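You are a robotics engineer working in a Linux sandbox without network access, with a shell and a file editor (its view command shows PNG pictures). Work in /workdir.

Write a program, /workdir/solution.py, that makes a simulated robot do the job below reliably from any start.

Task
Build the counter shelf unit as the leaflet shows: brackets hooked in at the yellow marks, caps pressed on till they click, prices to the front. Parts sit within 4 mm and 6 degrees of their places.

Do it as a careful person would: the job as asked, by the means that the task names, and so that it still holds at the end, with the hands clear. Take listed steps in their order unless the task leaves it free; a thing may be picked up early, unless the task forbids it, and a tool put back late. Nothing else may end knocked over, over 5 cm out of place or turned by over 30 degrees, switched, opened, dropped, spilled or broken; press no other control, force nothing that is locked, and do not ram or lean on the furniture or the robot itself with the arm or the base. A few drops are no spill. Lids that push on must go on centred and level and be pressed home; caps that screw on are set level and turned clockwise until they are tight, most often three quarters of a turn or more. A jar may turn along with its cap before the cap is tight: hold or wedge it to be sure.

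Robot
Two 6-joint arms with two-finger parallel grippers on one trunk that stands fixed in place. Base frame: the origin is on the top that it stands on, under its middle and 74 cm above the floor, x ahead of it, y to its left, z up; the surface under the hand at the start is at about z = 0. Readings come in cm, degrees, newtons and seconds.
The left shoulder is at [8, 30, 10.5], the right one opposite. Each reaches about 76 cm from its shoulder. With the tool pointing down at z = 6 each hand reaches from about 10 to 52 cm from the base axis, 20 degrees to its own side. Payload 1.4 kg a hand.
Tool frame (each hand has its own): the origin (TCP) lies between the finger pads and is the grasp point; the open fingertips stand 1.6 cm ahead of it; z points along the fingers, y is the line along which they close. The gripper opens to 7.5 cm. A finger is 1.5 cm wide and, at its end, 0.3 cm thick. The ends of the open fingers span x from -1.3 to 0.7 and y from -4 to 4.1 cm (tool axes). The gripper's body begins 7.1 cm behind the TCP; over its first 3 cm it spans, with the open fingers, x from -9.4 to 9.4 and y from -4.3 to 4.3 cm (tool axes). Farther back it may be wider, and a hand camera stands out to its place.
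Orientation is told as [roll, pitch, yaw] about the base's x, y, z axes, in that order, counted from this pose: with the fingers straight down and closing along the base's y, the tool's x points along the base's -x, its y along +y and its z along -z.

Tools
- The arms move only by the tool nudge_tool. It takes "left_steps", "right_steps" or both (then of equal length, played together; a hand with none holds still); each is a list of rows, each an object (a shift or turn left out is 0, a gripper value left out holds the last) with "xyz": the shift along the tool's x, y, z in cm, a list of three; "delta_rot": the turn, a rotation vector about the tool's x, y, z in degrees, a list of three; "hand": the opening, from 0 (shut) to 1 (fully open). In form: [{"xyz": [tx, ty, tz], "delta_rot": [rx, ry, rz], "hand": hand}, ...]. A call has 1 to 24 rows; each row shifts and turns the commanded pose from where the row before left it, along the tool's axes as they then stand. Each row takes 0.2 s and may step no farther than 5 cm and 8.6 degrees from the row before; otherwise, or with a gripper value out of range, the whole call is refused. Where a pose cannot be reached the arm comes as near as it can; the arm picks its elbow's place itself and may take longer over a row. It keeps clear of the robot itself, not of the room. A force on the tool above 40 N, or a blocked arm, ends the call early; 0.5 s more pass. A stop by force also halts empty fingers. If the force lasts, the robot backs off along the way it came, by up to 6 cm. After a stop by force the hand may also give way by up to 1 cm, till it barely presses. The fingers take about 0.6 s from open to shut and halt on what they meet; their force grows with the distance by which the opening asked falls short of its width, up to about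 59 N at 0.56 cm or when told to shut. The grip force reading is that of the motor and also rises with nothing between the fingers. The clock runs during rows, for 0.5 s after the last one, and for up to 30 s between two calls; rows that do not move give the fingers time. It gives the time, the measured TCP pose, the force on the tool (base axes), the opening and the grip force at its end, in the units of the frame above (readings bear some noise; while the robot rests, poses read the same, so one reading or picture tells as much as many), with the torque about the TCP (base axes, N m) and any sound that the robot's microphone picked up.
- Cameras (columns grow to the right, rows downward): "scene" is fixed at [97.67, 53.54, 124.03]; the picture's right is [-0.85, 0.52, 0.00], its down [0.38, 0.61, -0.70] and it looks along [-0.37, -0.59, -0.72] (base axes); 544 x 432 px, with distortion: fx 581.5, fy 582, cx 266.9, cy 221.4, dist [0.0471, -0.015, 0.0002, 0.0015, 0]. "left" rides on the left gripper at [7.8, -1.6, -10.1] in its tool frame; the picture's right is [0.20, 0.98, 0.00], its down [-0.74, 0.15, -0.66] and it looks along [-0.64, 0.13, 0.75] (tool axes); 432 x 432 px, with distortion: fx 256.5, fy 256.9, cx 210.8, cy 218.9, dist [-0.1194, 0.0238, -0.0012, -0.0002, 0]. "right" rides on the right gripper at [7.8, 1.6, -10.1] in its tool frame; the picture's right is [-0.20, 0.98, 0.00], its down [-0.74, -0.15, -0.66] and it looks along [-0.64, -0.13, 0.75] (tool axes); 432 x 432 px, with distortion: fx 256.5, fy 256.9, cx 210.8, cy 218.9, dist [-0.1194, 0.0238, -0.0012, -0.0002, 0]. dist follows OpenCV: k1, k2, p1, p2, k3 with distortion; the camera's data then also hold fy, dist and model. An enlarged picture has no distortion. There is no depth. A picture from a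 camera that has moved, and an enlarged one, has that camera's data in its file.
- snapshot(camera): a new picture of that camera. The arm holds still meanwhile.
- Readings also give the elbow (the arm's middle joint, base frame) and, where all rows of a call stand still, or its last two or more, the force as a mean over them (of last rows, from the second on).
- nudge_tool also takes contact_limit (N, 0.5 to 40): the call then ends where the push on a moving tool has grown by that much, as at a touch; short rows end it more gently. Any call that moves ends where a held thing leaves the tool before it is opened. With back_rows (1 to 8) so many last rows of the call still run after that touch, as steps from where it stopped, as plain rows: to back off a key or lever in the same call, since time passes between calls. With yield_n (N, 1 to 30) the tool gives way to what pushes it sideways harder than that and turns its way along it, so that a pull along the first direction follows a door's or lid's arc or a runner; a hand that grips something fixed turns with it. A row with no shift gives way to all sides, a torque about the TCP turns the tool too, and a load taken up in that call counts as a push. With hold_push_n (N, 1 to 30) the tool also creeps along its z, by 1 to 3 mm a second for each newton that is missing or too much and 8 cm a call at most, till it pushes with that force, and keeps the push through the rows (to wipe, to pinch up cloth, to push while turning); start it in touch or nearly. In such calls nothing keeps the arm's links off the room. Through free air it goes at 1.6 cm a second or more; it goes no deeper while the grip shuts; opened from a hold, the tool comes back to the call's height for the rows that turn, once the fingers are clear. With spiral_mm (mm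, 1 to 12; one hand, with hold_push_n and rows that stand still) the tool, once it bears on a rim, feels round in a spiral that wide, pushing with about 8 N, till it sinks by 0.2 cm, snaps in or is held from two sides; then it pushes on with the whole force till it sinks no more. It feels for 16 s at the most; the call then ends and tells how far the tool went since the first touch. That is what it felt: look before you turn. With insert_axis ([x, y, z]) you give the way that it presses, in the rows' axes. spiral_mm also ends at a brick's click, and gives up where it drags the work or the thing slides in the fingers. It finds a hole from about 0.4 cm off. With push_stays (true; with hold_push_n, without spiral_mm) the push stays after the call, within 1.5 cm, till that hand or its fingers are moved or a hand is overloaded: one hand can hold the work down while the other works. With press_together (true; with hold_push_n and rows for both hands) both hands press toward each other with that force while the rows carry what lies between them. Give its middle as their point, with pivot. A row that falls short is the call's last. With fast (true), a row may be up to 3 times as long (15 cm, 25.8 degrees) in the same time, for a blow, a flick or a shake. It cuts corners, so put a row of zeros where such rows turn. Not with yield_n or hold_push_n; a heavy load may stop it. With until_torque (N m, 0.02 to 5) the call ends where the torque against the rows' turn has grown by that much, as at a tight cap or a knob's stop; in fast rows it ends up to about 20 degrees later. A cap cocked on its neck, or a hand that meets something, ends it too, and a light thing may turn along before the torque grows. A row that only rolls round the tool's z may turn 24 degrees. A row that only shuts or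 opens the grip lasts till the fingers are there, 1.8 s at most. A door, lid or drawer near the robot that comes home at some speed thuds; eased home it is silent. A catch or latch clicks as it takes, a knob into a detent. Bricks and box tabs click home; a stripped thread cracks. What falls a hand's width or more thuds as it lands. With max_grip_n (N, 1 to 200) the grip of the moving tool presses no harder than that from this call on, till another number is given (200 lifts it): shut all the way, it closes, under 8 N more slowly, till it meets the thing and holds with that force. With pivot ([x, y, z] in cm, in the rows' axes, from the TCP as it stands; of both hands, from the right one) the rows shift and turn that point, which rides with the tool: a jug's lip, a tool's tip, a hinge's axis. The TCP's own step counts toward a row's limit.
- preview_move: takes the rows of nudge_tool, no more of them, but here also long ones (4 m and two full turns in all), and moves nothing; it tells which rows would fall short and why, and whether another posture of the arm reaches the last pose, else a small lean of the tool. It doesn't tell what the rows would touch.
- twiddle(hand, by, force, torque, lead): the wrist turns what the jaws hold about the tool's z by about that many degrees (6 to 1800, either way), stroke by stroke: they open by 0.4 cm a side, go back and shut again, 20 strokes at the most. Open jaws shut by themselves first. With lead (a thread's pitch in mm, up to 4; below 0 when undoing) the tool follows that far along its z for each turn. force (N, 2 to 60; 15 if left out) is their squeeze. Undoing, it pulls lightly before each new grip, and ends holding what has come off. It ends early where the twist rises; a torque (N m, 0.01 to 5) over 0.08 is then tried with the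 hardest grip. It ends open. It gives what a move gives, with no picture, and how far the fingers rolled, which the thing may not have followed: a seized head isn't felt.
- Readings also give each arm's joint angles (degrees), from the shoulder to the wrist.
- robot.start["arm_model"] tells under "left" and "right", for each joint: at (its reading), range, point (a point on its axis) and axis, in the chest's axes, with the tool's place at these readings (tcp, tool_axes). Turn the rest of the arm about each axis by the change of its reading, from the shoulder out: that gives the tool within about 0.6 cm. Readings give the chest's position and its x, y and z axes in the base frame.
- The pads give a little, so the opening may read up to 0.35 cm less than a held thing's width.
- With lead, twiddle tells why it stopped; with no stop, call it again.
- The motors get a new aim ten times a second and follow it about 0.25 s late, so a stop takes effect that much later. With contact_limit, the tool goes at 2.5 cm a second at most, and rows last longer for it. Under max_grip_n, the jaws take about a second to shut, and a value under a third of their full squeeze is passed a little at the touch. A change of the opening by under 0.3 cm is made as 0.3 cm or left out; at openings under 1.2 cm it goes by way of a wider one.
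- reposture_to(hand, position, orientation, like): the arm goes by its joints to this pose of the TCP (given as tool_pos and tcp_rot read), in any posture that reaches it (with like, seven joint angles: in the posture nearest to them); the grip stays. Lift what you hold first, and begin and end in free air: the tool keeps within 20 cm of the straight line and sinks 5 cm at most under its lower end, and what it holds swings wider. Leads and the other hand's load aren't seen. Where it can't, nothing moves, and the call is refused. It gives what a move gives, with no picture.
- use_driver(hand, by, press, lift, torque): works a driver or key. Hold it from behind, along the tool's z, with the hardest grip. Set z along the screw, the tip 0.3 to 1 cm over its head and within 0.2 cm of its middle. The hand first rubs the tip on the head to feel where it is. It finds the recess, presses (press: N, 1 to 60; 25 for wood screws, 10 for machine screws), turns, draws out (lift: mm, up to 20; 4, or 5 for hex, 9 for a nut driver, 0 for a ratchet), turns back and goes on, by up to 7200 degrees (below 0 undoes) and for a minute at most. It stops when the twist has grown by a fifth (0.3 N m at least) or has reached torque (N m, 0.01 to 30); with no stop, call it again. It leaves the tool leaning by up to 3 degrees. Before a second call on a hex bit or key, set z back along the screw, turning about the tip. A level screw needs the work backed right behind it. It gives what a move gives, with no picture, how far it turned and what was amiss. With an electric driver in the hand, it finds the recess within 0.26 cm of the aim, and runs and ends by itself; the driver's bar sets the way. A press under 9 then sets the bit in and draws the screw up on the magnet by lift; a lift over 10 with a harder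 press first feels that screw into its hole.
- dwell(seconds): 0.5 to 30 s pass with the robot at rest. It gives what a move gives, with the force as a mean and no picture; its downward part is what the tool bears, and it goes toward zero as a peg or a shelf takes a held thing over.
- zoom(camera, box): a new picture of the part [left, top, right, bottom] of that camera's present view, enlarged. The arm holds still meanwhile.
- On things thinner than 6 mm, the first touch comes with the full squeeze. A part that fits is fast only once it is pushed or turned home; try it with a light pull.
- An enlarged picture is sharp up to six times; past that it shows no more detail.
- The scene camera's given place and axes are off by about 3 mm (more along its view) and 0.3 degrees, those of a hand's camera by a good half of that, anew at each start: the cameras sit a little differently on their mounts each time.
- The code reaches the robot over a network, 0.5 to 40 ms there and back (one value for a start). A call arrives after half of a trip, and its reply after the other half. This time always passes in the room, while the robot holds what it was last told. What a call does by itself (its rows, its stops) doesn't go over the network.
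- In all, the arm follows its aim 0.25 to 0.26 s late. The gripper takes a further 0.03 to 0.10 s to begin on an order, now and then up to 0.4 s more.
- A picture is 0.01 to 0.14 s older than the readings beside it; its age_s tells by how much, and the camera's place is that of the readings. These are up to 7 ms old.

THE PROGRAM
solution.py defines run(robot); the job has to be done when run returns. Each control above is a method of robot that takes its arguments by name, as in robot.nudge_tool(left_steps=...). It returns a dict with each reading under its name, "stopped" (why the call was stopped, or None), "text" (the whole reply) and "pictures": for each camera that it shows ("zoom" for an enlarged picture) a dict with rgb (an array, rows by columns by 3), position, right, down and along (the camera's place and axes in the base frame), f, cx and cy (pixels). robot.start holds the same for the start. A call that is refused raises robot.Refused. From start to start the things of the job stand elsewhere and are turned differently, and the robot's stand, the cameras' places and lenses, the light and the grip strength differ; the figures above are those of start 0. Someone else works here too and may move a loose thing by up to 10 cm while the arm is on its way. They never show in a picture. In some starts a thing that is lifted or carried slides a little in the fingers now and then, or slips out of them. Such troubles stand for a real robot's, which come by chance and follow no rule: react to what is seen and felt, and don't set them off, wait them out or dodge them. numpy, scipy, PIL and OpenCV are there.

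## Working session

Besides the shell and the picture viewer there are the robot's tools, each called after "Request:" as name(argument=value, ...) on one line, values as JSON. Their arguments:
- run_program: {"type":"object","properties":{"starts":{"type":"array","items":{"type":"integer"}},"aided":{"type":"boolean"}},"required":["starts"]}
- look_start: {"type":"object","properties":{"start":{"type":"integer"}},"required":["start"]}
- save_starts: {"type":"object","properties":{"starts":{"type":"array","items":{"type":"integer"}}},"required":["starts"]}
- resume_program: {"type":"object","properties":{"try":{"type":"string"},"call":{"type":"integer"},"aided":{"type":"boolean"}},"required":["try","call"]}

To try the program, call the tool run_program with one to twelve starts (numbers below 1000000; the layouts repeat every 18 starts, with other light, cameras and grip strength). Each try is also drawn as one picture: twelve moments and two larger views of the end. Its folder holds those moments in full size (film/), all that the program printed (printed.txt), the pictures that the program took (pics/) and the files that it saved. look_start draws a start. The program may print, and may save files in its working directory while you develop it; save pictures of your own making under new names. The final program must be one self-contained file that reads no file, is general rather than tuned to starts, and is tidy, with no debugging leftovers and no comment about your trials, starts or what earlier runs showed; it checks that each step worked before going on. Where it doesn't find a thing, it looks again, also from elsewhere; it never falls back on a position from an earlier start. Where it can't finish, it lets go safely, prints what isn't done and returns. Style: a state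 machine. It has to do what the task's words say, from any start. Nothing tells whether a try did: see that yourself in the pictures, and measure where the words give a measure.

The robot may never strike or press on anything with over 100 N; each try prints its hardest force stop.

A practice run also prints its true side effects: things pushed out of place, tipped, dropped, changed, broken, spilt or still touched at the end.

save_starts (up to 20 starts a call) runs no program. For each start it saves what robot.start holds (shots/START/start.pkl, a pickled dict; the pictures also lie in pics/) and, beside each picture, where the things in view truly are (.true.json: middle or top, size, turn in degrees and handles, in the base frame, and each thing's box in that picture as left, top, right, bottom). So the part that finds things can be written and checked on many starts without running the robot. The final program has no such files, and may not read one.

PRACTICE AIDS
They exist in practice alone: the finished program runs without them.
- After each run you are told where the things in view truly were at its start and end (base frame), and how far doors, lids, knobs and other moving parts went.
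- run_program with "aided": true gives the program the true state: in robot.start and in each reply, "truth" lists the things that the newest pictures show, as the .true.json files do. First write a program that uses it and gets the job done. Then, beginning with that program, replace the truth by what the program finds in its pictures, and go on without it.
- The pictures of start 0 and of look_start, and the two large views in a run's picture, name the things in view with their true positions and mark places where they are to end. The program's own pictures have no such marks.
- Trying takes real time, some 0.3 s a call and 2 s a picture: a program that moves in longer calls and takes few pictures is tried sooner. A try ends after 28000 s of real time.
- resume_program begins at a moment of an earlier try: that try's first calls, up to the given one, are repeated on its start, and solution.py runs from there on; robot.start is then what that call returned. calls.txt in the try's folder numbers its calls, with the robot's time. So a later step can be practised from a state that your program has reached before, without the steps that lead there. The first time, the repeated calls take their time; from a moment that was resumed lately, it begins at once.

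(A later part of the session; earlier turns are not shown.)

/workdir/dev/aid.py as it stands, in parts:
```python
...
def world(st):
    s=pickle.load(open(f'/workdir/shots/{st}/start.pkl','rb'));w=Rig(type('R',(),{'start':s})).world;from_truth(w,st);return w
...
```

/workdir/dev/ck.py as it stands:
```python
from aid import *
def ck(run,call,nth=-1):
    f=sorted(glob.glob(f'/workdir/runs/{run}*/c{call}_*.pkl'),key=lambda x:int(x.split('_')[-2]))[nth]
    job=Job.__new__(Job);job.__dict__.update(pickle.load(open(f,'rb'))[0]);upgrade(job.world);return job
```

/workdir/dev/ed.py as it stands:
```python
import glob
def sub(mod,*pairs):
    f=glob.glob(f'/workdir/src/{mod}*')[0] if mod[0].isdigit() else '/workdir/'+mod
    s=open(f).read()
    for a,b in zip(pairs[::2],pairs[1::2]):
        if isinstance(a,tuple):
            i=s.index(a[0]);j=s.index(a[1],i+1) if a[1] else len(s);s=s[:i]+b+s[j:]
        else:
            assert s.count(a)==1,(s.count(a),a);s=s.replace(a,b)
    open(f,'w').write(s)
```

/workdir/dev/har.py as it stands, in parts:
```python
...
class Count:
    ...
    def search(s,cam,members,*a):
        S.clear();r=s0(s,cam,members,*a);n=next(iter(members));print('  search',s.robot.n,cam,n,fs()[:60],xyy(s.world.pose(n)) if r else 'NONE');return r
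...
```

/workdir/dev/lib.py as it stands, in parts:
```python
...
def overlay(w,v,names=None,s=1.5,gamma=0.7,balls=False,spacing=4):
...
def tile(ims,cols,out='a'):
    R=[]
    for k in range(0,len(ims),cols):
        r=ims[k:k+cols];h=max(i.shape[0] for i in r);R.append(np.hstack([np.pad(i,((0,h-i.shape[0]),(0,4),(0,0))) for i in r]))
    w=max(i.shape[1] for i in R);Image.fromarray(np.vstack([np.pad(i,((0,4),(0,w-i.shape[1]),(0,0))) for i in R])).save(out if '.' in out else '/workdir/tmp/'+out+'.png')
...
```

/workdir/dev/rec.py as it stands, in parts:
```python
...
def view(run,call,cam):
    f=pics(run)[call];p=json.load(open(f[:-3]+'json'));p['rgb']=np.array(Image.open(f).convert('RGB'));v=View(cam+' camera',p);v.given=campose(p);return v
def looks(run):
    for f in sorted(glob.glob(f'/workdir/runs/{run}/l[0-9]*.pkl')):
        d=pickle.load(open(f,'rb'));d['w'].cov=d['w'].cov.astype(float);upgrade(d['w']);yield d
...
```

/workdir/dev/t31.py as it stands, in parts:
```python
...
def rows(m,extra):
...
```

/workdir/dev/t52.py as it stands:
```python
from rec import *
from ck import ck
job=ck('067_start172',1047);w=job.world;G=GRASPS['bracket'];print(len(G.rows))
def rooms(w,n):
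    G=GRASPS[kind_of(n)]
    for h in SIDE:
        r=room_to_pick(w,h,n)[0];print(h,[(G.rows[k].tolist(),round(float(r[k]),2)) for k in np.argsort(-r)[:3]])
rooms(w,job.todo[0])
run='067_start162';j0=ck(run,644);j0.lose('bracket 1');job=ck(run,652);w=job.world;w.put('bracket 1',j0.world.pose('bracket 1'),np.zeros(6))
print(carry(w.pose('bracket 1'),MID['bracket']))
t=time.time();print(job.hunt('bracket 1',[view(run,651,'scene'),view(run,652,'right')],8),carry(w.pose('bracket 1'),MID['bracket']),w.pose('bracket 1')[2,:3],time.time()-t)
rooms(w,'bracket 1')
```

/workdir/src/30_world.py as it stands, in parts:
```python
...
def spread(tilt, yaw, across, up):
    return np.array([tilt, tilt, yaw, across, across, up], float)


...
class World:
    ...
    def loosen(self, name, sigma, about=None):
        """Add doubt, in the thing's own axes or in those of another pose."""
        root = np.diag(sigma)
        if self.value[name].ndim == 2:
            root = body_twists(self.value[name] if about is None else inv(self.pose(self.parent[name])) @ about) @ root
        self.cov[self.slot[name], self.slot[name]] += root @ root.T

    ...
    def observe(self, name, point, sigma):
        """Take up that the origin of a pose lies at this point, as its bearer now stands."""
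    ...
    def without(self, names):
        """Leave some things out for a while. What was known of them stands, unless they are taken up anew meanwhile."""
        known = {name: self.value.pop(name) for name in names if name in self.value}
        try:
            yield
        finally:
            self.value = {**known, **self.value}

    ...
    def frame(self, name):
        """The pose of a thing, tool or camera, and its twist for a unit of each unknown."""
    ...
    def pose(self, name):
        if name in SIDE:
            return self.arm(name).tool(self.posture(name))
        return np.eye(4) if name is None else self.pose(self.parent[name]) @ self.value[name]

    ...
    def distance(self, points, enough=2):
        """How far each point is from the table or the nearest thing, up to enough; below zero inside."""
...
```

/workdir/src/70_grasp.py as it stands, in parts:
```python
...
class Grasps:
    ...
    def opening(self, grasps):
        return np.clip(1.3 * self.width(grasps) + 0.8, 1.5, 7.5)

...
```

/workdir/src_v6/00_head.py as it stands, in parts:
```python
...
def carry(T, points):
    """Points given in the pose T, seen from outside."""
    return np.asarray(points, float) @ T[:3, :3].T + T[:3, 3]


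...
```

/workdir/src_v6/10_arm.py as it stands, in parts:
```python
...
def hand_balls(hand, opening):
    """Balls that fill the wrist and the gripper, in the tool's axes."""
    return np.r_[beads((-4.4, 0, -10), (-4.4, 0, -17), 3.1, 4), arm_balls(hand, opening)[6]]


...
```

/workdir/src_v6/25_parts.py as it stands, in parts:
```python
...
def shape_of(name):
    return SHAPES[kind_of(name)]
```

```bash
cd /workdir; cat > /tmp/e.py <<'E'
import sys;sys.path.insert(0,'/workdir/dev')
from ed import sub
sub('70',"(12, 0.3, 2.14)","(12, 0.3, 1.84)","3.06 * across_heel","3.3 * across_heel")
sub('45',('        gaps = world.distance(np.float32','        for view, distances'),'''        spots = np.float32(np.r_[shape.points[k], shape.bounds] @ poses[:, :3, :3].swapaxes(1, 2) + poses[:, None, :3, 3])
        gaps = world.distance(spots)
        total, free = -0.15 * np.maximum(gaps.min(1) - 2 * width, 0), gaps[:, :len(k)] > -0.15 - width
        if width < 0.5:  # something must bear it from below
            total -= 0.1 * (world.distance(spots - 2 * width * UP, 0) >= np.minimum(gaps - width, 0)).all(1)
''')
sub('30',('    def observe(self','        gain ='),'''    def observe(self, name, point, sigma, spot=(0, 0, 0)):
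        """Take up that a spot of a pose lies at this point, as its bearer now stands."""
        T, twists = self.frame(name)
        T = T @ at(*spot)
        twists -= self.frame(self.parent.get(name))[1]
        slopes = twists[3:] + np.cross(twists[:3].T, T[:3, 3]).T
''','    def fade(self','''    def ground(self, name):
        """Take up that a thing rests on those of its corners that nearly touch what is below them."""
        corners, drops = shape_of(name).corners, np.arange(-0.5, 0.5, 0.02)
        points = carry(self.pose(name), corners)[:, None] - np.outer(drops, UP)
        with self.without([name]):
            depths = np.argmax(self.distance(points) < 0, 1)
        for k in np.flatnonzero(depths):
            if drops[depths[k]] < drops[depths[depths > 0].min()] + 0.15:
                self.observe(name, points[k, depths[k]], np.array([20, 20, 0.05]), corners[k])

    def fade(self''')
sub('78','''                world.loosen(name, spread(2, 1, 0.1, 0.1))
        return merit''','''                world.ground(name)
                world.loosen(name, spread(2, 1, 0.1, 0.1))
        return merit''')
E
python /tmp/e.py; python dev/t52.py | tail -3 | cut -c1-150
./sol "quiet=True,fits=False" "from drops import tumbles; tumbles([n for n in STEPS if n[0] not in 'uc'],.4)"
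```

```text
True [38.12  5.58  0.13] [-0.  1.  0.] 80.14351916313171
right [([10.7, 0.63, -0.47, 90.0, 0.0, 200.0], 0.75), ([10.7, 0.63, -0.47, 90.0, 0.0, 210.0], 0.74), ([1.0, 0.63, -2.6, 90.0, 0.0, 220.0], 0.55)]
left [([10.7, 0.63, -0.47, 90.0, 180.0, 180.0], 0.79), ([10.7, 0.63, -0.47, 90.0, 0.0, 180.0], 0.79), ([10.7, 0.63, -0.47, 90.0, 180.0, 190.0], 0.76)]
```

```bash
cd /workdir; uptime; ps aux --sort=-%cpu | head -4 | cut -c1-150; sed -i 's/time.time()/time.process_time()/g' dev/t52.py; time python -m cProfile -s tottime dev/t52.py 2>&1 | grep -A6 "tottime\|^True" | cut -c1-130
```

```text
 18:31:19 up 14:30,  0 users,  load average: 0.74, 0.41, 0.25
USER       PID %CPU %MEM    VSZ   RSS TTY      STAT START   TIME COMMAND
agent    15865 50.0  0.1   7112  4232 ?        R    18:31   0:00 ps aux --sort=-%cpu
root         1  0.7  0.3  67892 15396 ?        S<Ll 04:01   6:22 /process_api --firecracker-init --addr 0.0.0.0:2024 --max-ws-buffer-size 32768 --bloc
True [38.12  5.58  0.13] [-0.  1.  0.] 41.626532505
right [([10.7, 0.63, -0.47, 90.0, 0.0, 200.0], 0.75), ([10.7, 0.63, -0.47, 90.0, 0.0, 210.0], 0.74), ([1.0, 0.63, -2.6, 90.0, 0.0,
left [([10.7, 0.63, -0.47, 90.0, 180.0, 180.0], 0.79), ([10.7, 0.63, -0.47, 90.0, 0.0, 180.0], 0.79), ([10.7, 0.63, -0.47, 90.0, 1
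         4282206 function calls (4174796 primitive calls) in 52.565 seconds

   Ordered by: internal time

   ncalls  tottime  percall  cumtime  percall filename:lineno(function)
       36   14.448    0.401   21.772    0.605 30_world.py:146(distance)
       28    7.944    0.284   41.750    1.491 45_search.py:137(score)
    94079    7.289    0.000    7.289    0.000 {method 'reduce' of 'numpy.ufunc' objects}
      839    4.124    0.005    4.330    0.005 40_vision.py:18(pixels)
      280    2.493    0.009    2.493    0.009 45_search.py:145(<genexpr>)
     4192    1.603    0.000    5.875    0.001 20_shape.py:61(distance)
real	0m52.929s
user	0m41.410s
sys	0m5.933s
```

Request:
run_program(starts=[180,181,183,185,187,190,192,195], aided=true)

```text
start 180: the program ran to its end; ended at 1477 s after 919 calls; force stops 0; side effects: none; picture: runs/069_start180/film.png
truly, at the start (base frame, cm): shelf unit base middle [32.8, -36.5, 2.6], turned 90.0 degrees; slotted upright middle [43.5, -1.8, 13.9], turned 90.0 degrees; slotted upright middle [33.5, -1.8, 13.9], turned 90.0 degrees; back panel middle [41.5, -18.9, 3.9], turned 180.0 degrees; back panel middle [41.5, -15.6, 3.9], turned 180.0 degrees; back panel middle [41.5, -12.3, 3.9], turned 180.0 degrees; shelf bracket middle [50.9, -48.2, 3.5], turned 90.0 degrees; shelf bracket middle [50.9, -44.0, 3.5], turned 90.0 degrees; small shelf middle [41.5, -71.7, 2.3], turned 180.0 degrees; price rail middle [41.5, -9.0, 1.7], turned -180.0 degrees; shelf bracket middle [50.9, -39.8, 3.5], turned 90.0 degrees; shelf bracket middle [50.9, -35.6, 3.5], turned 90.0 degrees; small shelf middle [41.5, -59.3, 2.3], turned -180.0 degrees; price rail middle [41.5, -5.8, 1.7], turned -180.0 degrees;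 post cap middle [52.5, -31.6, 1.3], turned 1.0 degrees; post cap middle [47.6, -26.4, 1.3], turned -16.0 degrees
truly, at the end (base frame, cm): shelf unit base middle [19.0, -0.4, 2.6], turned 90.0 degrees; slotted upright middle [12.9, -11.4, 14.1], turned 90.0 degrees; slotted upright middle [12.9, 10.6, 14.1], turned 90.0 degrees; back panel middle [12.2, -0.3, 22.6], turned -90.0 degrees; back panel middle [12.1, -0.3, 15.6], turned -90.0 degrees; back panel middle [12.1, -0.3, 8.6], turned -90.0 degrees; shelf bracket middle [50.9, -48.2, 3.5], turned 90.0 degrees; shelf bracket middle [50.9, -44.0, 3.5], turned 90.0 degrees; small shelf middle [41.5, -71.7, 2.3], turned 180.0 degrees; price rail middle [52.0, -8.5, 1.7], turned -176.0 degrees; shelf bracket middle [19.2, 10.6, 8.5], turned 90.0 degrees; shelf bracket middle [19.2, -11.4, 8.5], turned 90.0 degrees; small shelf middle [41.4, -59.7, 2.3], turned -180.0 degrees; price rail middle [51.7, -5.3, 1.7], turned -176.0 degrees; post cap middle [13.1, 10.6, 27.4], turned 122.0 degrees; yellow t-shirt middle [39.2, 35.6, 3.2], its own corners (two of the hem, then the upper outer ends) [[47.1, 36.0, 0.1], [39.9, 35.2, 0.1], [34.3, 45.4, 0.1], [44.7, 27.9, 0.1]], the middle of its top edge [30.8, 37.9, 0.5], 20% lying open

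start 181: the program ran to its end; ended at 2328 s after 1320 calls; force stops 0; side effects: none; picture: runs/069_start181/film.png
truly, at the start (base frame, cm): shelf unit base middle [25.8, -36.4, 2.6], turned -1.0 degrees; slotted upright middle [43.5, -2.3, 13.9], turned 91.0 degrees; slotted upright middle [33.5, -2.4, 13.9], turned 91.0 degrees; back panel middle [41.7, -19.4, 3.9], turned -179.0 degrees; back panel middle [41.7, -16.1, 3.9], turned -179.0 degrees; back panel middle [41.6, -12.8, 3.9], turned -179.0 degrees; shelf bracket middle [50.0, -48.5, 3.5], turned 88.0 degrees; shelf bracket middle [50.1, -44.3, 3.5], turned 88.0 degrees; small shelf middle [41.5, -71.7, 2.3], turned 180.0 degrees; price rail middle [41.6, -9.5, 1.7], turned -179.0 degrees; shelf bracket middle [50.3, -40.1, 3.5], turned 88.0 degrees; shelf bracket middle [50.4, -35.9, 3.5], turned 88.0 degrees; small shelf middle [41.5, -59.3, 2.3], turned -180.0 degrees; price rail middle [41.6, -6.3, 1.7], turned -179.0 degrees; post cap middle [52.6, -30.4, 1.3], turned 88.0 degrees; post cap middle [48.8, -25.7, 1.3], turned 88.0 degrees
truly, at the end (base frame, cm): shelf unit base middle [18.7, -0.7, 2.6], turned 88.0 degrees; slotted upright middle [13.0, 10.5, 14.1], turned 88.0 degrees; slotted upright middle [12.3, -11.5, 14.1], turned 88.0 degrees; back panel middle [11.9, -0.5, 15.6], turned -92.0 degrees; back panel middle [11.8, -0.4, 8.6], turned -92.0 degrees; back panel middle [12.0, -0.5, 22.6], turned -92.0 degrees; shelf bracket middle [19.5, 10.3, 20.5], turned 88.0 degrees; shelf bracket middle [18.7, -11.7, 20.5], turned 88.0 degrees; small shelf middle [19.4, -0.8, 23.6], turned 88.0 degrees; price rail middle [52.3, -10.4, 3.3], turned 164.0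 degrees; shelf bracket middle [18.6, -11.7, 8.5], turned 88.0 degrees; shelf bracket middle [19.3, 10.3, 8.5], turned 88.0 degrees; small shelf middle [19.4, -0.8, 11.6], turned 88.0 degrees; price rail middle [24.4, -1.0, 12.9], turned 88.0 degrees; post cap middle [13.2, 10.5, 27.4], turned 172.0 degrees; yellow t-shirt middle [39.2, 35.6, 3.2], its own corners (two of the hem, then the upper outer ends) [[47.1, 36.0, 0.1], [39.9, 35.2, 0.1], [34.3, 45.4, 0.1], [44.7, 27.9, 0.1]], the middle of its top edge [30.8, 37.9, 0.5], 20% lying open

start 183: the program ran to its end; ended at 1517 s after 838 calls; force stops 0; side effects: su bracket0 on the floor; su shelf0 on the floor; picture: runs/069_start183/film.png
truly, at the start (base frame, cm): shelf unit base middle [22.8, -41.5, 2.6], turned 90.0 degrees; slotted upright middle [33.5, -6.8, 13.9], turned 90.0 degrees; slotted upright middle [23.5, -6.8, 13.9], turned 90.0 degrees; back panel middle [31.5, -23.9, 3.9], turned 180.0 degrees; back panel middle [31.5, -20.6, 3.9], turned 180.0 degrees; back panel middle [31.5, -17.3, 3.9], turned 180.0 degrees; shelf bracket middle [40.9, -53.2, 3.5], turned 90.0 degrees; shelf bracket middle [40.9, -49.0, 3.5], turned 90.0 degrees; small shelf middle [31.5, -76.7, 2.3], turned 180.0 degrees; price rail middle [31.5, -14.0, 1.7], turned -180.0 degrees; shelf bracket middle [40.9, -44.8, 3.5], turned 90.0 degrees; shelf bracket middle [40.9, -40.6, 3.5], turned 90.0 degrees; small shelf middle [31.5, -64.3, 2.3], turned -180.0 degrees; price rail middle [31.5, -10.8, 1.7], turned -180.0 degrees; post cap middle [34.8, -35.4, 1.3], turned -147.0 degrees; post cap middle [40.7, -29.4, 1.3], turned 137.0 degrees
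truly, at the end (base frame, cm): shelf unit base middle [14.5, -0.2, 2.6], turned 89.0 degrees; slotted upright middle [8.2, -11.1, 14.1], turned 89.0 degrees; slotted upright middle [8.6, 10.9, 14.1], turned 89.0 degrees; back panel middle [7.8, -0.2, 22.6], turned -91.0 degrees; back panel middle [7.7, -0.2, 15.6], turned -91.0 degrees; back panel middle [7.6, -0.1, 8.6], turned -91.0 degrees; shelf bracket middle [72.9, -19.4, -73.8], turned -93.0 degrees; shelf bracket middle [40.9, -48.8, 3.5], turned 90.0 degrees; small shelf middle [64.5, -23.7, -72.3], turned 110.0 degrees; price rail middle [46.2, -13.0, 1.7], turned -177.0 degrees; shelf bracket middle [14.9, 10.8, 8.5], turned 89.0 degrees; small shelf middle [31.5, -64.3, 2.3], turned -180.0 degrees; price rail middle [46.0, -9.8, 1.7], turned -177.0 degrees; post cap middle [8.7, 10.9, 27.4], turned -131.0 degrees; bracket holder middle [40.9, -41.3, 2.5], turned 90.0 degrees; yellow t-shirt middle [29.2, 30.6, 3.2], its own corners (two of the hem, then the upper outer ends) [[37.1, 31.0, 0.1], [29.9, 30.2, 0.1], [24.3, 40.4, 0.1], [34.7, 22.9, 0.1]], the middle of its top edge [20.8, 32.9, 0.5], 20% lying open

start 185: the program ran to its end; ended at 2001 s after 1163 calls; force stops 0; side effects: su bracket0 on the floor; picture: runs/069_start185/film.png
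truly, at the start (base frame, cm): shelf unit base middle [22.8, -41.5, 2.6], turned 90.0 degrees; slotted upright middle [32.9, -6.6, 13.9], turned 90.0 degrees; slotted upright middle [22.9, -6.5, 13.9], turned 90.0 degrees; back panel middle [30.8, -23.6, 3.9], turned 180.0 degrees; back panel middle [30.8, -20.3, 3.9], turned 180.0 degrees; back panel middle [30.8, -17.0, 3.9], turned 180.0 degrees; shelf bracket middle [41.2, -52.7, 3.5], turned 87.0 degrees; shelf bracket middle [41.4, -48.6, 3.5], turned 87.0 degrees; small shelf middle [31.5, -76.7, 2.3], turned 180.0 degrees; price rail middle [30.8, -13.7, 1.7], turned 180.0 degrees; shelf bracket middle [41.6, -44.4, 3.5], turned 87.0 degrees; shelf bracket middle [41.9, -40.2, 3.5], turned 87.0 degrees; small shelf middle [31.5, -64.3, 2.3], turned -180.0 degrees; price rail middle [30.8, -10.5, 1.7], turned 180.0 degrees; post cap middle [44.8, -35.7, 1.3], turned -141.0 degrees; post cap middle [40.4, -30.0, 1.3], turned 87.0 degrees
truly, at the end (base frame, cm): shelf unit base middle [14.5, -0.3, 2.6], turned 88.0 degrees; slotted upright middle [8.1, -11.1, 14.1], turned 88.0 degrees; slotted upright middle [8.7, 10.9, 14.1], turned 88.0 degrees; back panel middle [7.7, -0.1, 22.6], turned -92.0 degrees; back panel middle [7.6, -0.1, 15.6], turned -92.0 degrees; back panel middle [7.5, -0.1, 8.6], turned -92.0 degrees; shelf bracket middle [14.5, -11.3, 20.5], turned 88.0 degrees; small shelf middle [15.1, -0.2, 11.6], turned 88.0 degrees; price rail middle [20.0, -0.4, 12.9], turned 88.0 degrees; shelf bracket middle [15.0, 10.7, 8.5], turned 88.0 degrees; shelf bracket middle [14.4, -11.1, 8.5], turned 90.0 degrees; small shelf middle [31.5, -64.3, 2.3], turned -180.0 degrees; price rail middle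 [46.3, -9.6, 1.7], turned -173.0 degrees; post cap middle [8.9, 10.9, 27.4], turned -32.0 degrees; post cap middle [8.2, -11.1, 27.4], turned 116.0 degrees; bracket holder middle [41.8, -41.0, 2.5], turned 87.0 degrees

start 187: the program ran to its end; ended at 1677 s after 617 calls; force stops 0; side effects: su panel1 is still touched; picture: runs/069_start187/film.png
truly, at the start (base frame, cm): shelf unit base middle [27.8, -31.5, 2.6], turned 90.0 degrees; slotted upright middle [36.1, 3.4, 13.9], turned 92.0 degrees; slotted upright middle [26.1, 3.1, 13.9], turned 92.0 degrees; back panel middle [34.5, -13.8, 3.9], turned -178.0 degrees; back panel middle [34.5, -10.5, 3.9], turned -178.0 degrees; back panel middle [34.4, -7.2, 3.9], turned -178.0 degrees; shelf bracket middle [45.0, -43.2, 3.5], turned 87.0 degrees; shelf bracket middle [45.2, -39.0, 3.5], turned 87.0 degrees; small shelf middle [36.5, -66.7, 2.3], turned 180.0 degrees; price rail middle [34.3, -3.9, 1.7], turned -178.0 degrees; shelf bracket middle [45.4, -34.8, 3.5], turned 87.0 degrees; shelf bracket middle [45.6, -30.6, 3.5], turned 87.0 degrees; small shelf middle [36.5, -54.3, 2.3], turned -180.0 degrees; price rail middle [34.2, -0.7, 1.7], turned -178.0 degrees; post cap middle [47.8, -25.1, 1.3], turned 87.0 degrees; post cap middle [44.0, -20.4, 1.3], turned 87.0 degrees
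truly, at the end (base frame, cm): shelf unit base middle [15.3, -0.6, 2.6], turned 88.0 degrees; slotted upright middle [8.8, -11.4, 14.1], turned 88.0 degrees; slotted upright middle [9.5, 10.6, 14.1], turned 88.0 degrees; back panel middle [8.3, -0.3, 15.6], turned -92.0 degrees; back panel middle [5.7, 4.5, 3.4], turned -92.0 degrees; back panel middle [8.4, -0.3, 8.6], turned -92.0 degrees; shelf bracket middle [45.0, -43.2, 3.5], turned 87.0 degrees; shelf bracket middle [45.2, -39.0, 3.5], turned 87.0 degrees; small shelf middle [36.5, -66.7, 2.3], turned 180.0 degrees; price rail middle [46.7, -3.2, 1.7], turned -176.0 degrees; shelf bracket middle [45.4, -34.8, 3.5], turned 87.0 degrees; shelf bracket middle [45.6, -30.6, 3.5], turned 87.0 degrees; small shelf middle [36.5, -54.3, 2.3], turned -180.0 degrees; price rail middle [46.5, 0.0, 1.7], turned -175.0 degrees; post cap middle [47.8, -25.1, 1.3], turned 87.0 degrees; post cap middle [44.0, -20.4, 1.3], turned 87.0 degrees

start 190: the program ran to its end; ended at 1537 s after 626 calls; force stops 0; side effects: none; picture: runs/069_start190/film.png
truly, at the start (base frame, cm): shelf unit base middle [27.4, -31.0, 2.6], turned 92.0 degrees; slotted upright middle [38.5, 3.2, 13.9], turned 90.0 degrees; slotted upright middle [28.5, 3.2, 13.9], turned 90.0 degrees; back panel middle [36.5, -13.9, 3.9], turned 180.0 degrees; back panel middle [36.5, -10.6, 3.9], turned 180.0 degrees; back panel middle [36.5, -7.3, 3.9], turned 180.0 degrees; shelf bracket middle [45.9, -43.2, 3.5], turned 90.0 degrees; shelf bracket middle [45.9, -39.0, 3.5], turned 90.0 degrees; small shelf middle [36.5, -66.7, 2.3], turned 180.0 degrees; price rail middle [36.5, -4.0, 1.7], turned -180.0 degrees; shelf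 bracket middle [45.9, -34.8, 3.5], turned 90.0 degrees; shelf bracket middle [45.9, -30.6, 3.5], turned 90.0 degrees; small shelf middle [36.5, -54.3, 2.3], turned -180.0 degrees; price rail middle [36.5, -0.8, 1.7], turned -180.0 degrees; post cap middle [46.9, -26.2, 1.3], turned 56.0 degrees; post cap middle [43.9, -20.5, 1.3], turned 90.0 degrees
truly, at the end (base frame, cm): shelf unit base middle [18.2, -1.9, 2.6], turned 91.0 degrees; slotted upright middle [12.1, -13.0, 14.1], turned 91.0 degrees; slotted upright middle [11.8, 9.1, 14.1], turned 91.0 degrees; back panel middle [37.0, 8.5, 3.3], turned -94.0 degrees; back panel middle [11.2, -2.0, 15.6], turned -89.0 degrees; back panel middle [11.2, -1.9, 8.6], turned -89.0 degrees; shelf bracket middle [45.9, -43.2, 3.5], turned 90.0 degrees; shelf bracket middle [45.9, -39.0, 3.5], turned 90.0 degrees; small shelf middle [36.5, -66.7, 2.3], turned 180.0 degrees; price rail middle [46.5, -3.5, 1.7], turned -179.0 degrees; shelf bracket middle [45.9, -34.8, 3.5], turned 90.0 degrees; shelf bracket middle [45.9, -30.6, 3.5], turned 90.0 degrees; small shelf middle [36.5, -54.3, 2.3], turned -180.0 degrees; price rail middle [46.4, -0.3, 1.7], turned -179.0 degrees; post cap middle [46.9, -26.2, 1.3], turned 56.0 degrees; post cap middle [43.9, -20.5, 1.3], turned 90.0 degrees

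start 192: the program ran to its end; ended at 1756 s after 1206 calls; force stops 0; side effects: none; picture: runs/069_start192/film.png
truly, at the start (base frame, cm): shelf unit base middle [22.8, -36.5, 2.6], turned 90.0 degrees; slotted upright middle [33.5, -1.8, 13.9], turned 90.0 degrees; slotted upright middle [23.5, -1.8, 13.9], turned 90.0 degrees; back panel middle [31.5, -18.9, 3.9], turned 180.0 degrees; back panel middle [31.5, -15.6, 3.9], turned 180.0 degrees; back panel middle [31.5, -12.3, 3.9], turned 180.0 degrees; shelf bracket middle [40.9, -48.2, 3.5], turned 90.0 degrees; shelf bracket middle [40.9, -44.0, 3.5], turned 90.0 degrees; small shelf middle [31.5, -71.7, 2.3], turned 180.0 degrees; price rail middle [31.5, -9.0, 1.7], turned -180.0 degrees; shelf bracket middle [40.9, -39.8, 3.5], turned 90.0 degrees; shelf bracket middle [40.9, -35.6, 3.5], turned 90.0 degrees; small shelf middle [31.5, -59.3, 2.3], turned -180.0 degrees; price rail middle [31.5, -5.8, 1.7], turned -180.0 degrees; post cap middle [42.9, -30.0, 1.3], turned 90.0 degrees; post cap middle [38.9, -25.5, 1.3], turned 90.0 degrees
truly, at the end (base frame, cm): shelf unit base middle [13.8, -0.3, 2.6], turned 88.0 degrees; slotted upright middle [8.1, 10.9, 14.1], turned 88.0 degrees; slotted upright middle [7.3, -11.1, 14.1], turned 88.0 degrees; back panel middle [7.0, 0.0, 22.6], turned -92.0 degrees; back panel middle [6.9, -0.1, 15.6], turned -92.0 degrees; back panel middle [6.9, 0.0, 8.6], turned -92.0 degrees; shelf bracket middle [14.5, 10.6, 20.5], turned 88.0 degrees; shelf bracket middle [13.8, -11.2, 20.5], turned 89.0 degrees; small shelf middle [14.2, -0.3, 11.6], turned 88.0 degrees; price rail middle [19.2, -0.5, 12.9], turned 88.0 degrees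; shelf bracket middle [14.4, 10.7, 8.5], turned 88.0 degrees; shelf bracket middle [13.6, -11.3, 8.5], turned 88.0 degrees; small shelf middle [14.4, -0.2, 23.6], turned 88.0 degrees; price rail middle [19.4, -0.5, 24.9], turned 88.0 degrees; post cap middle [8.2, 10.9, 27.4], turned -86.0 degrees; post cap middle [7.5, -11.1, 27.4], turned 114.0 degrees

start 195: the program ran to its end; ended at 2195 s after 1360 calls; force stops 0; side effects: none; picture: runs/069_start195/film.png
truly, at the start (base frame, cm): shelf unit base middle [27.8, -26.5, 2.6], turned 90.0 degrees; slotted upright middle [38.5, 8.2, 13.9], turned 90.0 degrees; slotted upright middle [28.5, 8.2, 13.9], turned 90.0 degrees; back panel middle [36.5, -8.9, 3.9], turned 180.0 degrees; back panel middle [36.5, -5.6, 3.9], turned 180.0 degrees; back panel middle [36.5, -2.3, 3.9], turned 180.0 degrees; shelf bracket middle [45.9, -38.2, 3.5], turned 90.0 degrees; shelf bracket middle [45.9, -34.0, 3.5], turned 90.0 degrees; small shelf middle [36.5, -61.7, 2.3], turned 180.0 degrees; price rail middle [36.5, 1.0, 1.7], turned -180.0 degrees; shelf bracket middle [45.9, -29.8, 3.5], turned 90.0 degrees; shelf bracket middle [45.9, -25.6, 3.5], turned 90.0 degrees; small shelf middle [36.5, -49.3, 2.3], turned -180.0 degrees; price rail middle [36.5, 4.2, 1.7], turned -180.0 degrees; post cap middle [43.9, -21.1, 1.3], turned 61.0 degrees; post cap middle [43.9, -15.5, 1.3], turned 90.0 degrees
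truly, at the end (base frame, cm): shelf unit base middle [18.3, -0.5, 2.6], turned 92.0 degrees; slotted upright middle [12.5, -11.6, 14.1], turned 92.0 degrees; slotted upright middle [11.9, 10.3, 14.1], turned 92.0 degrees; back panel middle [11.4, -0.7, 15.6], turned -89.0 degrees; back panel middle [11.5, -0.7, 22.6], turned -89.0 degrees; back panel middle [11.3, -0.7, 8.6], turned -88.0 degrees; shelf bracket middle [18.2, 10.5, 8.5], turned 91.0 degrees; shelf bracket middle [18.9, -11.5, 20.5], turned 91.0 degrees; small shelf middle [19.0, -0.4, 23.6], turned 92.0 degrees; price rail middle [23.8, -0.3, 12.9], turned 92.0 degrees; shelf bracket middle [18.3, 10.5, 20.5], turned 92.0 degrees; shelf bracket middle [18.8, -11.5, 8.5], turned 91.0 degrees; small shelf middle [18.8, -0.5, 11.6], turned 92.0 degrees; price rail middle [24.0, -0.5, 24.9], turned 91.0 degrees; post cap middle [12.0, 10.4, 27.4], turned -132.0 degrees; post cap middle [12.6, -11.6, 27.4], turned 94.0 degrees
```

```bash
cd /workdir; cat > dr <<'E'
#!/bin/bash
# usage: dr run [n]  prints drops and recoveries
for d in /workdir/runs/${1}*; do echo "## $(basename $d)"; awk '/^==/{s=$2" "$4$5} /^Find/{n=split($0,a,"[");print $2,"Find",$5,a[n];f=$2;next} /^Truth/{if($2==f){n=split($0,a," at ");print "    true",a[n]};next} /^(move_base|will)/{next} /^[a-zA-Z]/{print s": "$0}' $d/log.txt | tr -d "[]',"| tr -s ' ' | cut -c1-100 | head -n ${2:-22}; done
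E
chmod +x dr; ./dr 069 24
```

```text
## 069_start180
716 shelf1: hand_over: the left fingers do not get to the shelf 1
733 shelf1: hand_over: the left fingers do not get to the shelf 1
754 shelf1: hand_over: the left fingers do not get to the shelf 1
774 shelf1: hand_over: the left fingers do not get to the shelf 1
796 shelf1: hand_over: the left fingers do not get to the shelf 1
815 shelf1: hand_over: the left fingers do not get to the shelf 1
835 shelf1: hand_over: the left fingers do not get to the shelf 1
855 shelf1: hand_over: the left fingers do not get to the shelf 1
876 shelf1: hand_over: the left fingers do not get to the shelf 1
894 shelf1: END shelf 1 rail 1 bracket 3 bracket 4 shelf 2 rail 2 
## 069_start181
354 panel1: offer: emulated slip at 47. -2. 17.
365 Find True 43.7 3.9 0.1 tilt 90
568 cap1: pick: the right fingers do not get to the cap 1
593 Find True 52.8 -30.5 1.3 tilt 1
938 rail1: offer: emulated slip at 53. -8. 9.
949 Find True 52.5 -10.3 3.3 tilt 177
1136 shelf2: hand_over: the left fingers do not get to the shelf 2
1238 rail2: pick: no hand can take the rail 2
1248 Find True 52.5 -10.5 3.3 tilt 178
1248 rail2: pick: no hand can take the rail 2
1256 Find True 52.5 -10.4 3.2 tilt 177
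1256 rail2: pick: no hand can take the rail 2
1264 Find True 52.5 -10.4 3.2 tilt 177
1264 rail2: pick: no hand can take the rail 2
1272 Find True 52.5 -10.5 3.3 tilt 177
1272 rail2: pick: no hand can take the rail 2
1280 Find True 52.5 -10.4 3.3 tilt 178
1280 rail2: pick: no hand can take the rail 2
1288 Find True 52.4 -10.4 3.3 tilt 178
1288 rail2: pick: no hand can take the rail 2
1296 Find True 52.4 -10.3 3.3 tilt 178
1296 rail2: pick: no hand can take the rail 2
1304 Find True 52.5 -10.4 3.3 tilt 177
1304 rail2: pick: no hand can take the rail 2
## 069_start183
617 bracket1: hand_over: emulated slip at 63. -25. 16.
636 Find True 50.4 -17.2 1.4 tilt 71
 true 72.9 -19.4 -73.8 tilt 90
806 shelf1: offer: emulated slip at 50. -48. 13.
830 Find False 50.8 -47.9 0.1 tilt 8
830 shelf1: END shelf 1 rail 1 bracket 3 bracket 4 shelf 2 rail 2 
## 069_start185
371 panel1: offer: emulated slip at 43. -8. 16.
382 Find True 42.9 -7.8 7.6 tilt 0
826 shelf1: offer: the shelf 1 has shifted in the hand
838 shelf1: hand_over: the left fingers do not get to the shelf 1
863 shelf1: hand_over: the left fingers do not get to the shelf 1
1099 bracket4: hand_over: emulated slip at 47. -29. 12.
1110 Find True 45.6 -22. 3.4 tilt 36
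 true 98.5 -45.1 -73.8 tilt 90
1110 bracket4: pick: the left hand did not get the bracket 4
1155 Find False 45. -22.1 2.7 tilt 42
1155 bracket4: END bracket 4 shelf 2 rail 2 
## 069_start187
432 panel2: offer: emulated slip at 8. 2. 33.
451 Find True 8.5 2.9 1.5 tilt 69
 true 7.9 1.5 22.0 tilt 52
510 panel3: pick: no hand can take the panel 3
526 Find True 4.3 4.4 3.8 tilt 8
 true 5.7 4.5 3.4 tilt 19
526 panel3: pick: no hand can take the panel 3
534 Find True 4.2 4.4 3.8 tilt 12
534 panel3: pick: no hand can take the panel 3
542 Find True 4.2 4.4 3.8 tilt 9
542 panel3: pick: no hand can take the panel 3
551 Find True 8.7 0.9 2.8 tilt 81
 true 5.7 4.5 3.4 tilt 19
551 panel3: pick: no hand can take the panel 3
564 Find True 4.2 4.3 3.4 tilt 9
 true 5.7 4.5 3.4 tilt 19
564 panel3: pick: no hand can take the panel 3
576 Find True 4.2 4.3 3.4 tilt 8
576 panel3: pick: no hand can take the panel 3
588 Find True 9. 4. 3.6 tilt 91
 true 5.7 4.5 3.4 tilt 19
588 panel3: pick: no hand can take the panel 3
601 Find True 8.3 2.9 3.1 tilt 100
 true 5.7 4.5 3.4 tilt 19
## 069_start190
350 panel2: pick: the right arm stopped: stopped in row 7 (right hand): the held thing left the tool
370 Find True 46.7 -9.8 3.9 tilt 2
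447 panel3: offer: emulated slip at 27. 0. 26.
462 Find True 46.9 -12.5 1.7 tilt 69
 true 37.0 8.5 3.3 tilt 89
462 panel3: pick: the panel 3 is not where it was thought to be
477 Find True 44.3 -10.4 1.9 tilt 90
 true 37.0 8.5 3.3 tilt 89
477 panel3: pick: the right hand did not get the panel 3
498 Find True 46.6 -10.1 1.4 tilt 93
 true 37.0 8.5 3.3 tilt 89
498 panel3: pick: no hand can take the panel 3
510 Find True 46.3 -6.9 1.1 tilt 106
 true 37.0 8.5 3.3 tilt 89
510 panel3: pick: no hand can take the panel 3
519 Find True 49.2 -10.1 2.2 tilt 89
 true 37.0 8.5 3.3 tilt 89
519 panel3: pick: the right hand did not get the panel 3
548 Find True 46.6 -10. 2. tilt 92
 true 37.0 8.5 3.3 tilt 89
548 panel3: pick: the right hand did not get the panel 3
570 Find True 49.2 -9.9 2. tilt 91
 true 37.0 8.5 3.3 tilt 89
570 panel3: pick: the right hand did not get the panel 3
## 069_start192
1203 t1750: END 
## 069_start195
291 panel1: offer: the panel 1 has shifted in the hand
342 panel1: offer: the panel 1 has shifted in the hand
463 panel2: offer: emulated slip at 32. 4. 22.
474 Find True 26.2 5.4 3.5 tilt 87
550 panel3: hand_over: emulated slip at 34. -6. 16.
561 Find True 37.3 -8.2 2.2 tilt 90
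831 bracket2: hand_over: emulated slip at 49. -28. 12.
842 Find True 47.6 -26.8 3.9 tilt 90
920 shelf1: hand_over: emulated slip at 37. -41. 10.
931 Find True 37.6 -40.9 2.7 tilt 5
1257 rail2: offer: emulated slip at 42. 0. 14.
1268 Find True 42.1 0. 3.3 tilt 1
1357 t2190: END 
```

```bash
cd /workdir; awk '/^== 69/,/^== 796/' runs/069_start180/log.txt | cut -c1-130 | head -48; grep -B7 "fingers do not get to the shelf" runs/069_start18[15]/log.txt | grep "reach" | cut -c5-150; grep -c "fingers do not get to the shelf" runs/06[47]*/log.txt | grep -v :0
```

```text
== 695 release ['bracket 2'] t1046 cpu192
== 697 inspect ['bracket 2'] t1050 cpu192
== 700 pick ['shelf 1'] t1050 cpu193
  reach right shelf 1 [  4.98   0.     1.4    0.   270.    30.  ] [-37.  24.  98.  36. -17. -35.]
   gl 710 reach r err -0.03 -0.01 -0.05 | -0.07 0.17 0.02 F [-2.  1. -2.] 
  grip 711 right 0.26 58.9
   gl 712 pick r err -0.06 0.12 -0.60 | 0.56 0.81 -0.18 F [ 0. -1. -2.] 
== 714 bring ['shelf 1'] t1087 cpu210
== 716 hand_over ['shelf 1'] t1087 cpu211
  reach left shelf 1 [  4.98  -5.     1.4    0.   270.   -50.  ] [-32.  31.  88.  39.  51. -88.]
   gl 726 reach l err -0.06 0.05 0.93 | -0.98 -0.34 -0.30 F [0. 1. 2.] 
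   gl 727 reach l err 0.08 0.20 0.95 | -1.44 0.04 -0.09 F [-1.  1.  1.] 
   gl 728 reach l err 0.12 0.36 0.91 | -1.52 0.32 0.04 F [-0.  2.  1.] 
hand_over: the left fingers do not get to the shelf 1
== 728 recover ['shelf 1'] t1114 cpu214
   gl 729 relax r err -0.03 -0.16 0.00 | -0.44 0.02 -0.09 F [ 1.  0. -3.] 
== 731 bring ['shelf 1'] t1119 cpu214
== 733 hand_over ['shelf 1'] t1119 cpu216
  reach left shelf 1 [  4.98  -5.     1.4    0.   270.   -50.  ] [-21.   6. 104.  34.  14. -91.]
   gl 747 reach l err -0.59 -0.60 0.94 | -1.36 -0.76 -1.31 F [-2. -1.  2.] 
   gl 748 reach l err -0.43 -0.59 1.28 | -1.52 -1.15 -1.41 F [-2. -1.  2.] 
   gl 749 reach l err -0.22 -0.24 0.92 | -1.08 -0.67 -0.88 F [-2.  1.  3.] 
hand_over: the left fingers do not get to the shelf 1
== 749 recover ['shelf 1'] t1154 cpu218
   gl 750 relax r err 0.11 -0.23 -0.12 | -0.38 0.12 -0.47 F [-0. -0. -3.] 
== 752 bring ['shelf 1'] t1158 cpu219
== 754 hand_over ['shelf 1'] t1158 cpu220
  reach left shelf 1 [  4.98  -5.     1.4    0.   270.   -50.  ] [-35.  36.  92.  -8.  30. -94.]
   gl 767 reach l err -0.39 -0.19 1.04 | -1.28 -0.66 -1.03 F [-2.  1.  1.] 
   gl 768 reach l err -0.40 -0.00 0.54 | -0.53 0.29 -0.89 F [-3.  2.  0.] 
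   gl 769 reach l err -0.20 0.08 0.59 | -0.47 0.16 -0.47 F [-2.  2.  2.] 
hand_over: the left fingers do not get to the shelf 1
== 769 recover ['shelf 1'] t1188 cpu221
   gl 770 relax r err 0.05 -0.28 -0.02 | -0.12 0.04 -0.54 F [ 1. -0. -2.] 
== 772 bring ['shelf 1'] t1194 cpu222
== 774 hand_over ['shelf 1'] t1194 cpu223
  reach left shelf 1 [  4.98  -5.     1.4    0.   270.   -50.  ] [ -9.  12.  97.  50.  31. -88.]
   gl 789 reach l err -0.29 -0.29 1.09 | -1.02 -0.92 -0.38 F [-1. -1.  0.] 
   gl 790 reach l err -0.37 -0.15 1.00 | -1.01 -0.86 -0.32 F [-1. -0.  0.] 
   gl 791 reach l err -0.20 -0.06 1.14 | -1.01 -1.33 -0.28 F [-2.  2.  2.] 
hand_over: the left fingers do not get to the shelf 1
== 791 recover ['shelf 1'] t1227 cpu225
   gl 792 relax r err 0.09 -0.12 -0.06 | -0.19 0.05 -0.26 F [-1. -1. -3.] 
== 794 bring ['shelf 1'] t1232 cpu225
== 796 hand_over ['shelf 1'] t1232 cpu226
/069_start181/log.txt-  reach left shelf 2 [  4.98   6.5    1.4    0.    90.   -50.  ] [-39. -18. 112.  -2.  -5. -85.]
/069_start181/log.txt-   gl 1156 reach l err -0.13 0.25 0.14 | -0.01 0.15 0.34 F [-3.  1. -1.] 
/069_start181/log.txt-   gl 1157 reach l err -0.07 0.45 0.52 | -0.41 -0.67 0.91 F [-3.  0.  1.] 
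/069_start181/log.txt-   gl 1158 reach l err -0.03 0.40 0.49 | -0.32 -0.38 0.71 F [-2.  0.  0.] 
/069_start185/log.txt-  reach left shelf 1 [  4.98  -5.     1.4    0.   270.   -50.  ] [ -44.   13.  128.  -44.   -6. -100.]
/069_start185/log.txt-   gl 856 reach l err -0.76 -0.39 0.48 | -0.27 -0.30 -1.88 F [-3.  1.  0.] 
/069_start185/log.txt-   gl 857 reach l err -0.49 -0.06 0.47 | -0.36 -0.47 -1.14 F [-4.  1.  0.] 
/069_start185/log.txt-   gl 858 reach l err -0.21 0.12 0.33 | -0.03 -0.08 -0.89 F [-3.  1.  0.] 
/069_start185/log.txt-  reach left shelf 1 [  4.98  -5.     1.4    0.   270.   -50.  ] [-41.   1. 147. -51. -41. -96.]
/069_start185/log.txt-   gl 878 reach l err -0.53 -0.79 0.12 | -0.06 -0.27 -1.75 F [-2. -2. -1.] 
/069_start185/log.txt-   gl 880 reach l err -0.37 -0.59 0.18 | -0.09 -0.32 -1.40 F [-1. -1.  0.] 
/069_start185/log.txt-   gl 881 reach l err -0.60 -0.49 0.15 | 0.09 -0.03 -1.30 F [-4. -1.  1.] 
runs/064_start157/log.txt:1
```

```bash
cd /workdir; cat > dev/t53.py <<'E'
from rec import *
import re,collections
C=collections.defaultdict(lambda:[0,0])
for f in glob.glob('/workdir/runs/06[3-9]*/log.txt')+glob.glob('/workdir/runs/05[6-7]*/log.txt'):
    for blk in open(f).read().split('\n== '):
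        m=re.search(r'reach (\w+) (shelf|rail) \d \[(.*?)\]',blk)
        if m and blk.split()[1]=='hand_over':
            r=[float(x) for x in m[3].split()];C[m[2],r[5]//10*10][('do not get' in blk)]+=1
print(sorted(C.items()))
run='069_start180';ims=[]
for d in looks(run):
    if 716<d['n']<728 or 740<d['n']<749:
        w=d['w'];V=[view(run,d['n']+1+k,c) for k,c in enumerate(d['cameras'])];print(d['n'],d['cameras'])
        w.loosen(d['name'],np.array([.5,2,.5,.2,.02,.2]),w.pose('right')@PAD);fit(w,V,[d['name']])
        ims+=[overlay(w,v,[d['name']],1,balls=False) for v in V]
tile(ims[:6],3)
E
python dev/t53.py; sed -n '/^def hand_balls/,/^FINGER/p' src/10_arm.py
```

```text
[(('rail', -60.0), [1, 0]), (('rail', -50.0), [2, 0]), (('rail', 30.0), [2, 0]), (('rail', 40.0), [1, 0]), (('rail', 50.0), [1, 0]), (('rail', 60.0), [6, 0]), (('shelf', -50.0), [11, 12]), (('shelf', 0.0), [1, 0]), (('shelf', 10.0), [2, 0]), (('shelf', 30.0), [7, 0]), (('shelf', 40.0), [1, 0]), (('shelf', 60.0), [71, 0])]
720 ['left', 'scene']
724 ['left']
744 ['left']
def hand_balls(hand, opening):
    """Balls that fill the wrist and the gripper, in the tool's axes."""
    return np.r_[beads((-4.4, 0, -10), (-4.4, 0, -17), 3.1, 4), arm_balls(hand, opening)[6]]


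def place_balls(balls, poses):
    """Centres and radii of the balls of all links, for one posture or an array of them."""
    centres = [b[:, :3] @ np.swapaxes(poses[k][..., :3, :3], -1, -2) + poses[k][..., None, :3, 3] for k, b in balls.items()]
    return np.concatenate(centres, -2), np.concatenate([b[:, 3] for b in balls.values()])
```

View /workdir/tmp/a.png

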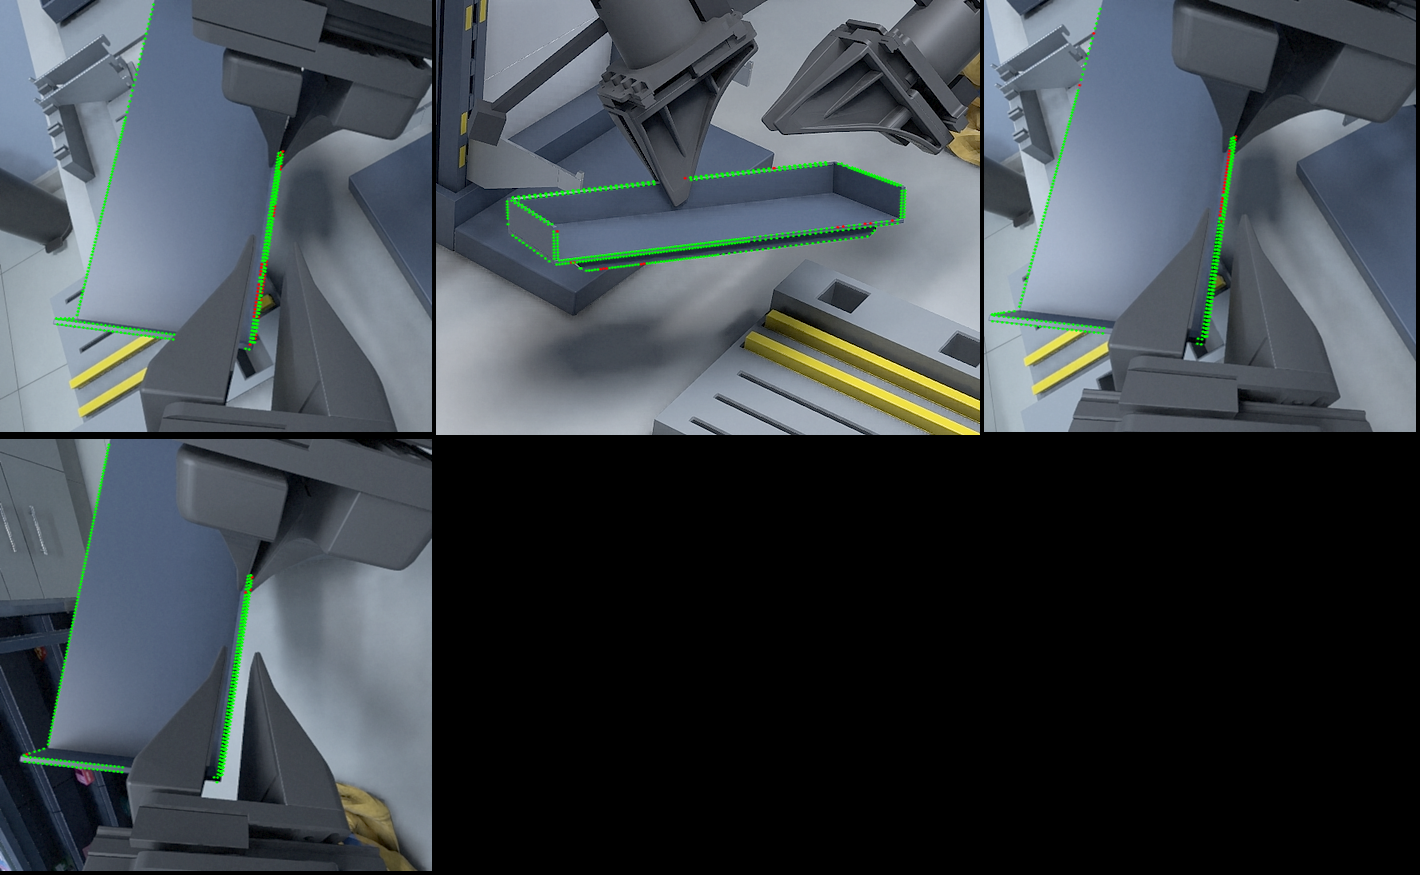

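```bash
cd /workdir; sed -n '/^def arm_balls/,/^def hand_balls/p' src/10_arm.py; cat > dev/t54.py <<'E'
from aid import *
for kind,G in GRASPS.items():
    g=[]
    for T in G.poses:
        b=hand_balls('right',G.opening(T));b=b[b[:,2]<-1];g.append((SHAPES[kind].distance(carry(T,b[:,:3]))-b[:,3]).min())
    g=np.array(g);print(kind,len(g),[(g<x).sum() for x in(0,.2,.3,.4,.5)])
    bad=G.rows[g<.3]
    for p in sorted(set(map(tuple,bad[:,:5].tolist())))[:14]: print('   ',p,bad[(bad[:,:5]==p).all(1),5])
E
python dev/t54.py | sed 's/np.int64//g'
```

```text
def arm_balls(hand, opening):
    """Balls (centre, radius) that fill each link, and the gripper at this opening; the fingers' come last."""
    side = -SIDE[hand]
    gripper = [beads((-1, 0.3 * side, -11.7), (6.3, 1.3 * side, -11.2), 0.8, 7), [(8.4, 1.7 * side, -10.9, 1.55), (-8.6, 0, -9.6, 1.6)]]
    gripper += [beads((x, -3.4, -7.6), (x, 3.4, -7.6), 1.35, 4) for x in (-8.4, -5.7, -3, -0.4)]
    gripper += [(FINGER + (0, opening / 2, 0, 0)) * (1, s, 1, 1) for s in (-1, 1)]
    return {1: np.r_[[(0, 0, 0, 4.6)], beads((0, 0, 5), (0, 0, 21), 3.2, 7), beads((0, -1, 26.4), (0, 1, 26.4), 3.8, 2)],
            2: np.r_[beads((-3.5, 0, 0.5), (-6.5, 0, 1.5), 3.7, 2), beads((-6, 0, 5), (-6, 0, 20), 3.0, 7),
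                     beads((-6, -1, 24.5), (-6, 1, 24.5), 3.4, 2)],
            3: np.r_[[(0, 0, 2.5, 3.3), (-3.5, 0, 3.5, 2.5)], beads((-4.5, 0, 7.4), (-7.2, 0, 7.4), 3.3, 2)],
            4: beads((0, 0, -0.5), (0, 0, 6), 3.1, 4),
            6: np.concatenate(gripper)}


def hand_balls(hand, opening):
base 128 [(2), (4), (4), (4), (4)]
    (-6.24, -8.0, 3.7, 0.0, 270.0) [-60. -50.]
    (-6.24, 8.0, 3.7, 0.0, 90.0) [-60. -50.]
rack 70 [(0), (0), (0), (0), (0)]
upright 260 [(0), (0), (0), (0), (0)]
panel 407 [(0), (0), (6), (6), (6)]
    (0.63, -4.0, 3.5, 90.0, 0.0) [60.]
    (0.63, -4.0, 3.5, 90.0, 180.0) [-120.]
    (0.63, 0.0, 3.5, 90.0, 0.0) [60.]
    (0.63, 0.0, 3.5, 90.0, 180.0) [-120.]
    (0.63, 4.0, 3.5, 90.0, 0.0) [60.]
    (0.63, 4.0, 3.5, 90.0, 180.0) [-120.]
cap 22 [(0), (0), (0), (0), (0)]
bracket 842 [(0), (0), (0), (2), (3)]
shelf 421 [(28), (34), (38), (38), (44)]
    (4.98, -8.0, 1.4, 0.0, 90.0) [65.]
    (4.98, -8.0, 1.4, 0.0, 270.0) [-50. -45. -40. -35. -30. -25.]
    (4.98, -6.5, 1.4, 0.0, 270.0) [-50. -45. -40. -35. -30.]
    (4.98, -5.0, 1.4, 0.0, 270.0) [-50. -45. -40.]
    (4.98, -3.5, 1.4, 0.0, 270.0) [-40. -35.]
    (4.98, -2.0, 1.4, 0.0, 270.0) [-30.]
    (4.98, 0.0, 1.4, 0.0, 90.0) [-30.]
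    (4.98, 0.0, 1.4, 0.0, 270.0) [-30.]
    (4.98, 2.0, 1.4, 0.0, 90.0) [-30.]
    (4.98, 3.5, 1.4, 0.0, 90.0) [-40. -35.]
    (4.98, 5.0, 1.4, 0.0, 90.0) [-50. -45. -40.]
    (4.98, 6.5, 1.4, 0.0, 90.0) [-50. -45. -40. -35. -30.]
    (4.98, 8.0, 1.4, 0.0, 90.0) [-50. -45. -40. -35. -30. -25.]
    (4.98, 8.0, 1.4, 0.0, 270.0) [65.]
rail 452 [(0), (0), (0), (0), (14)]
```

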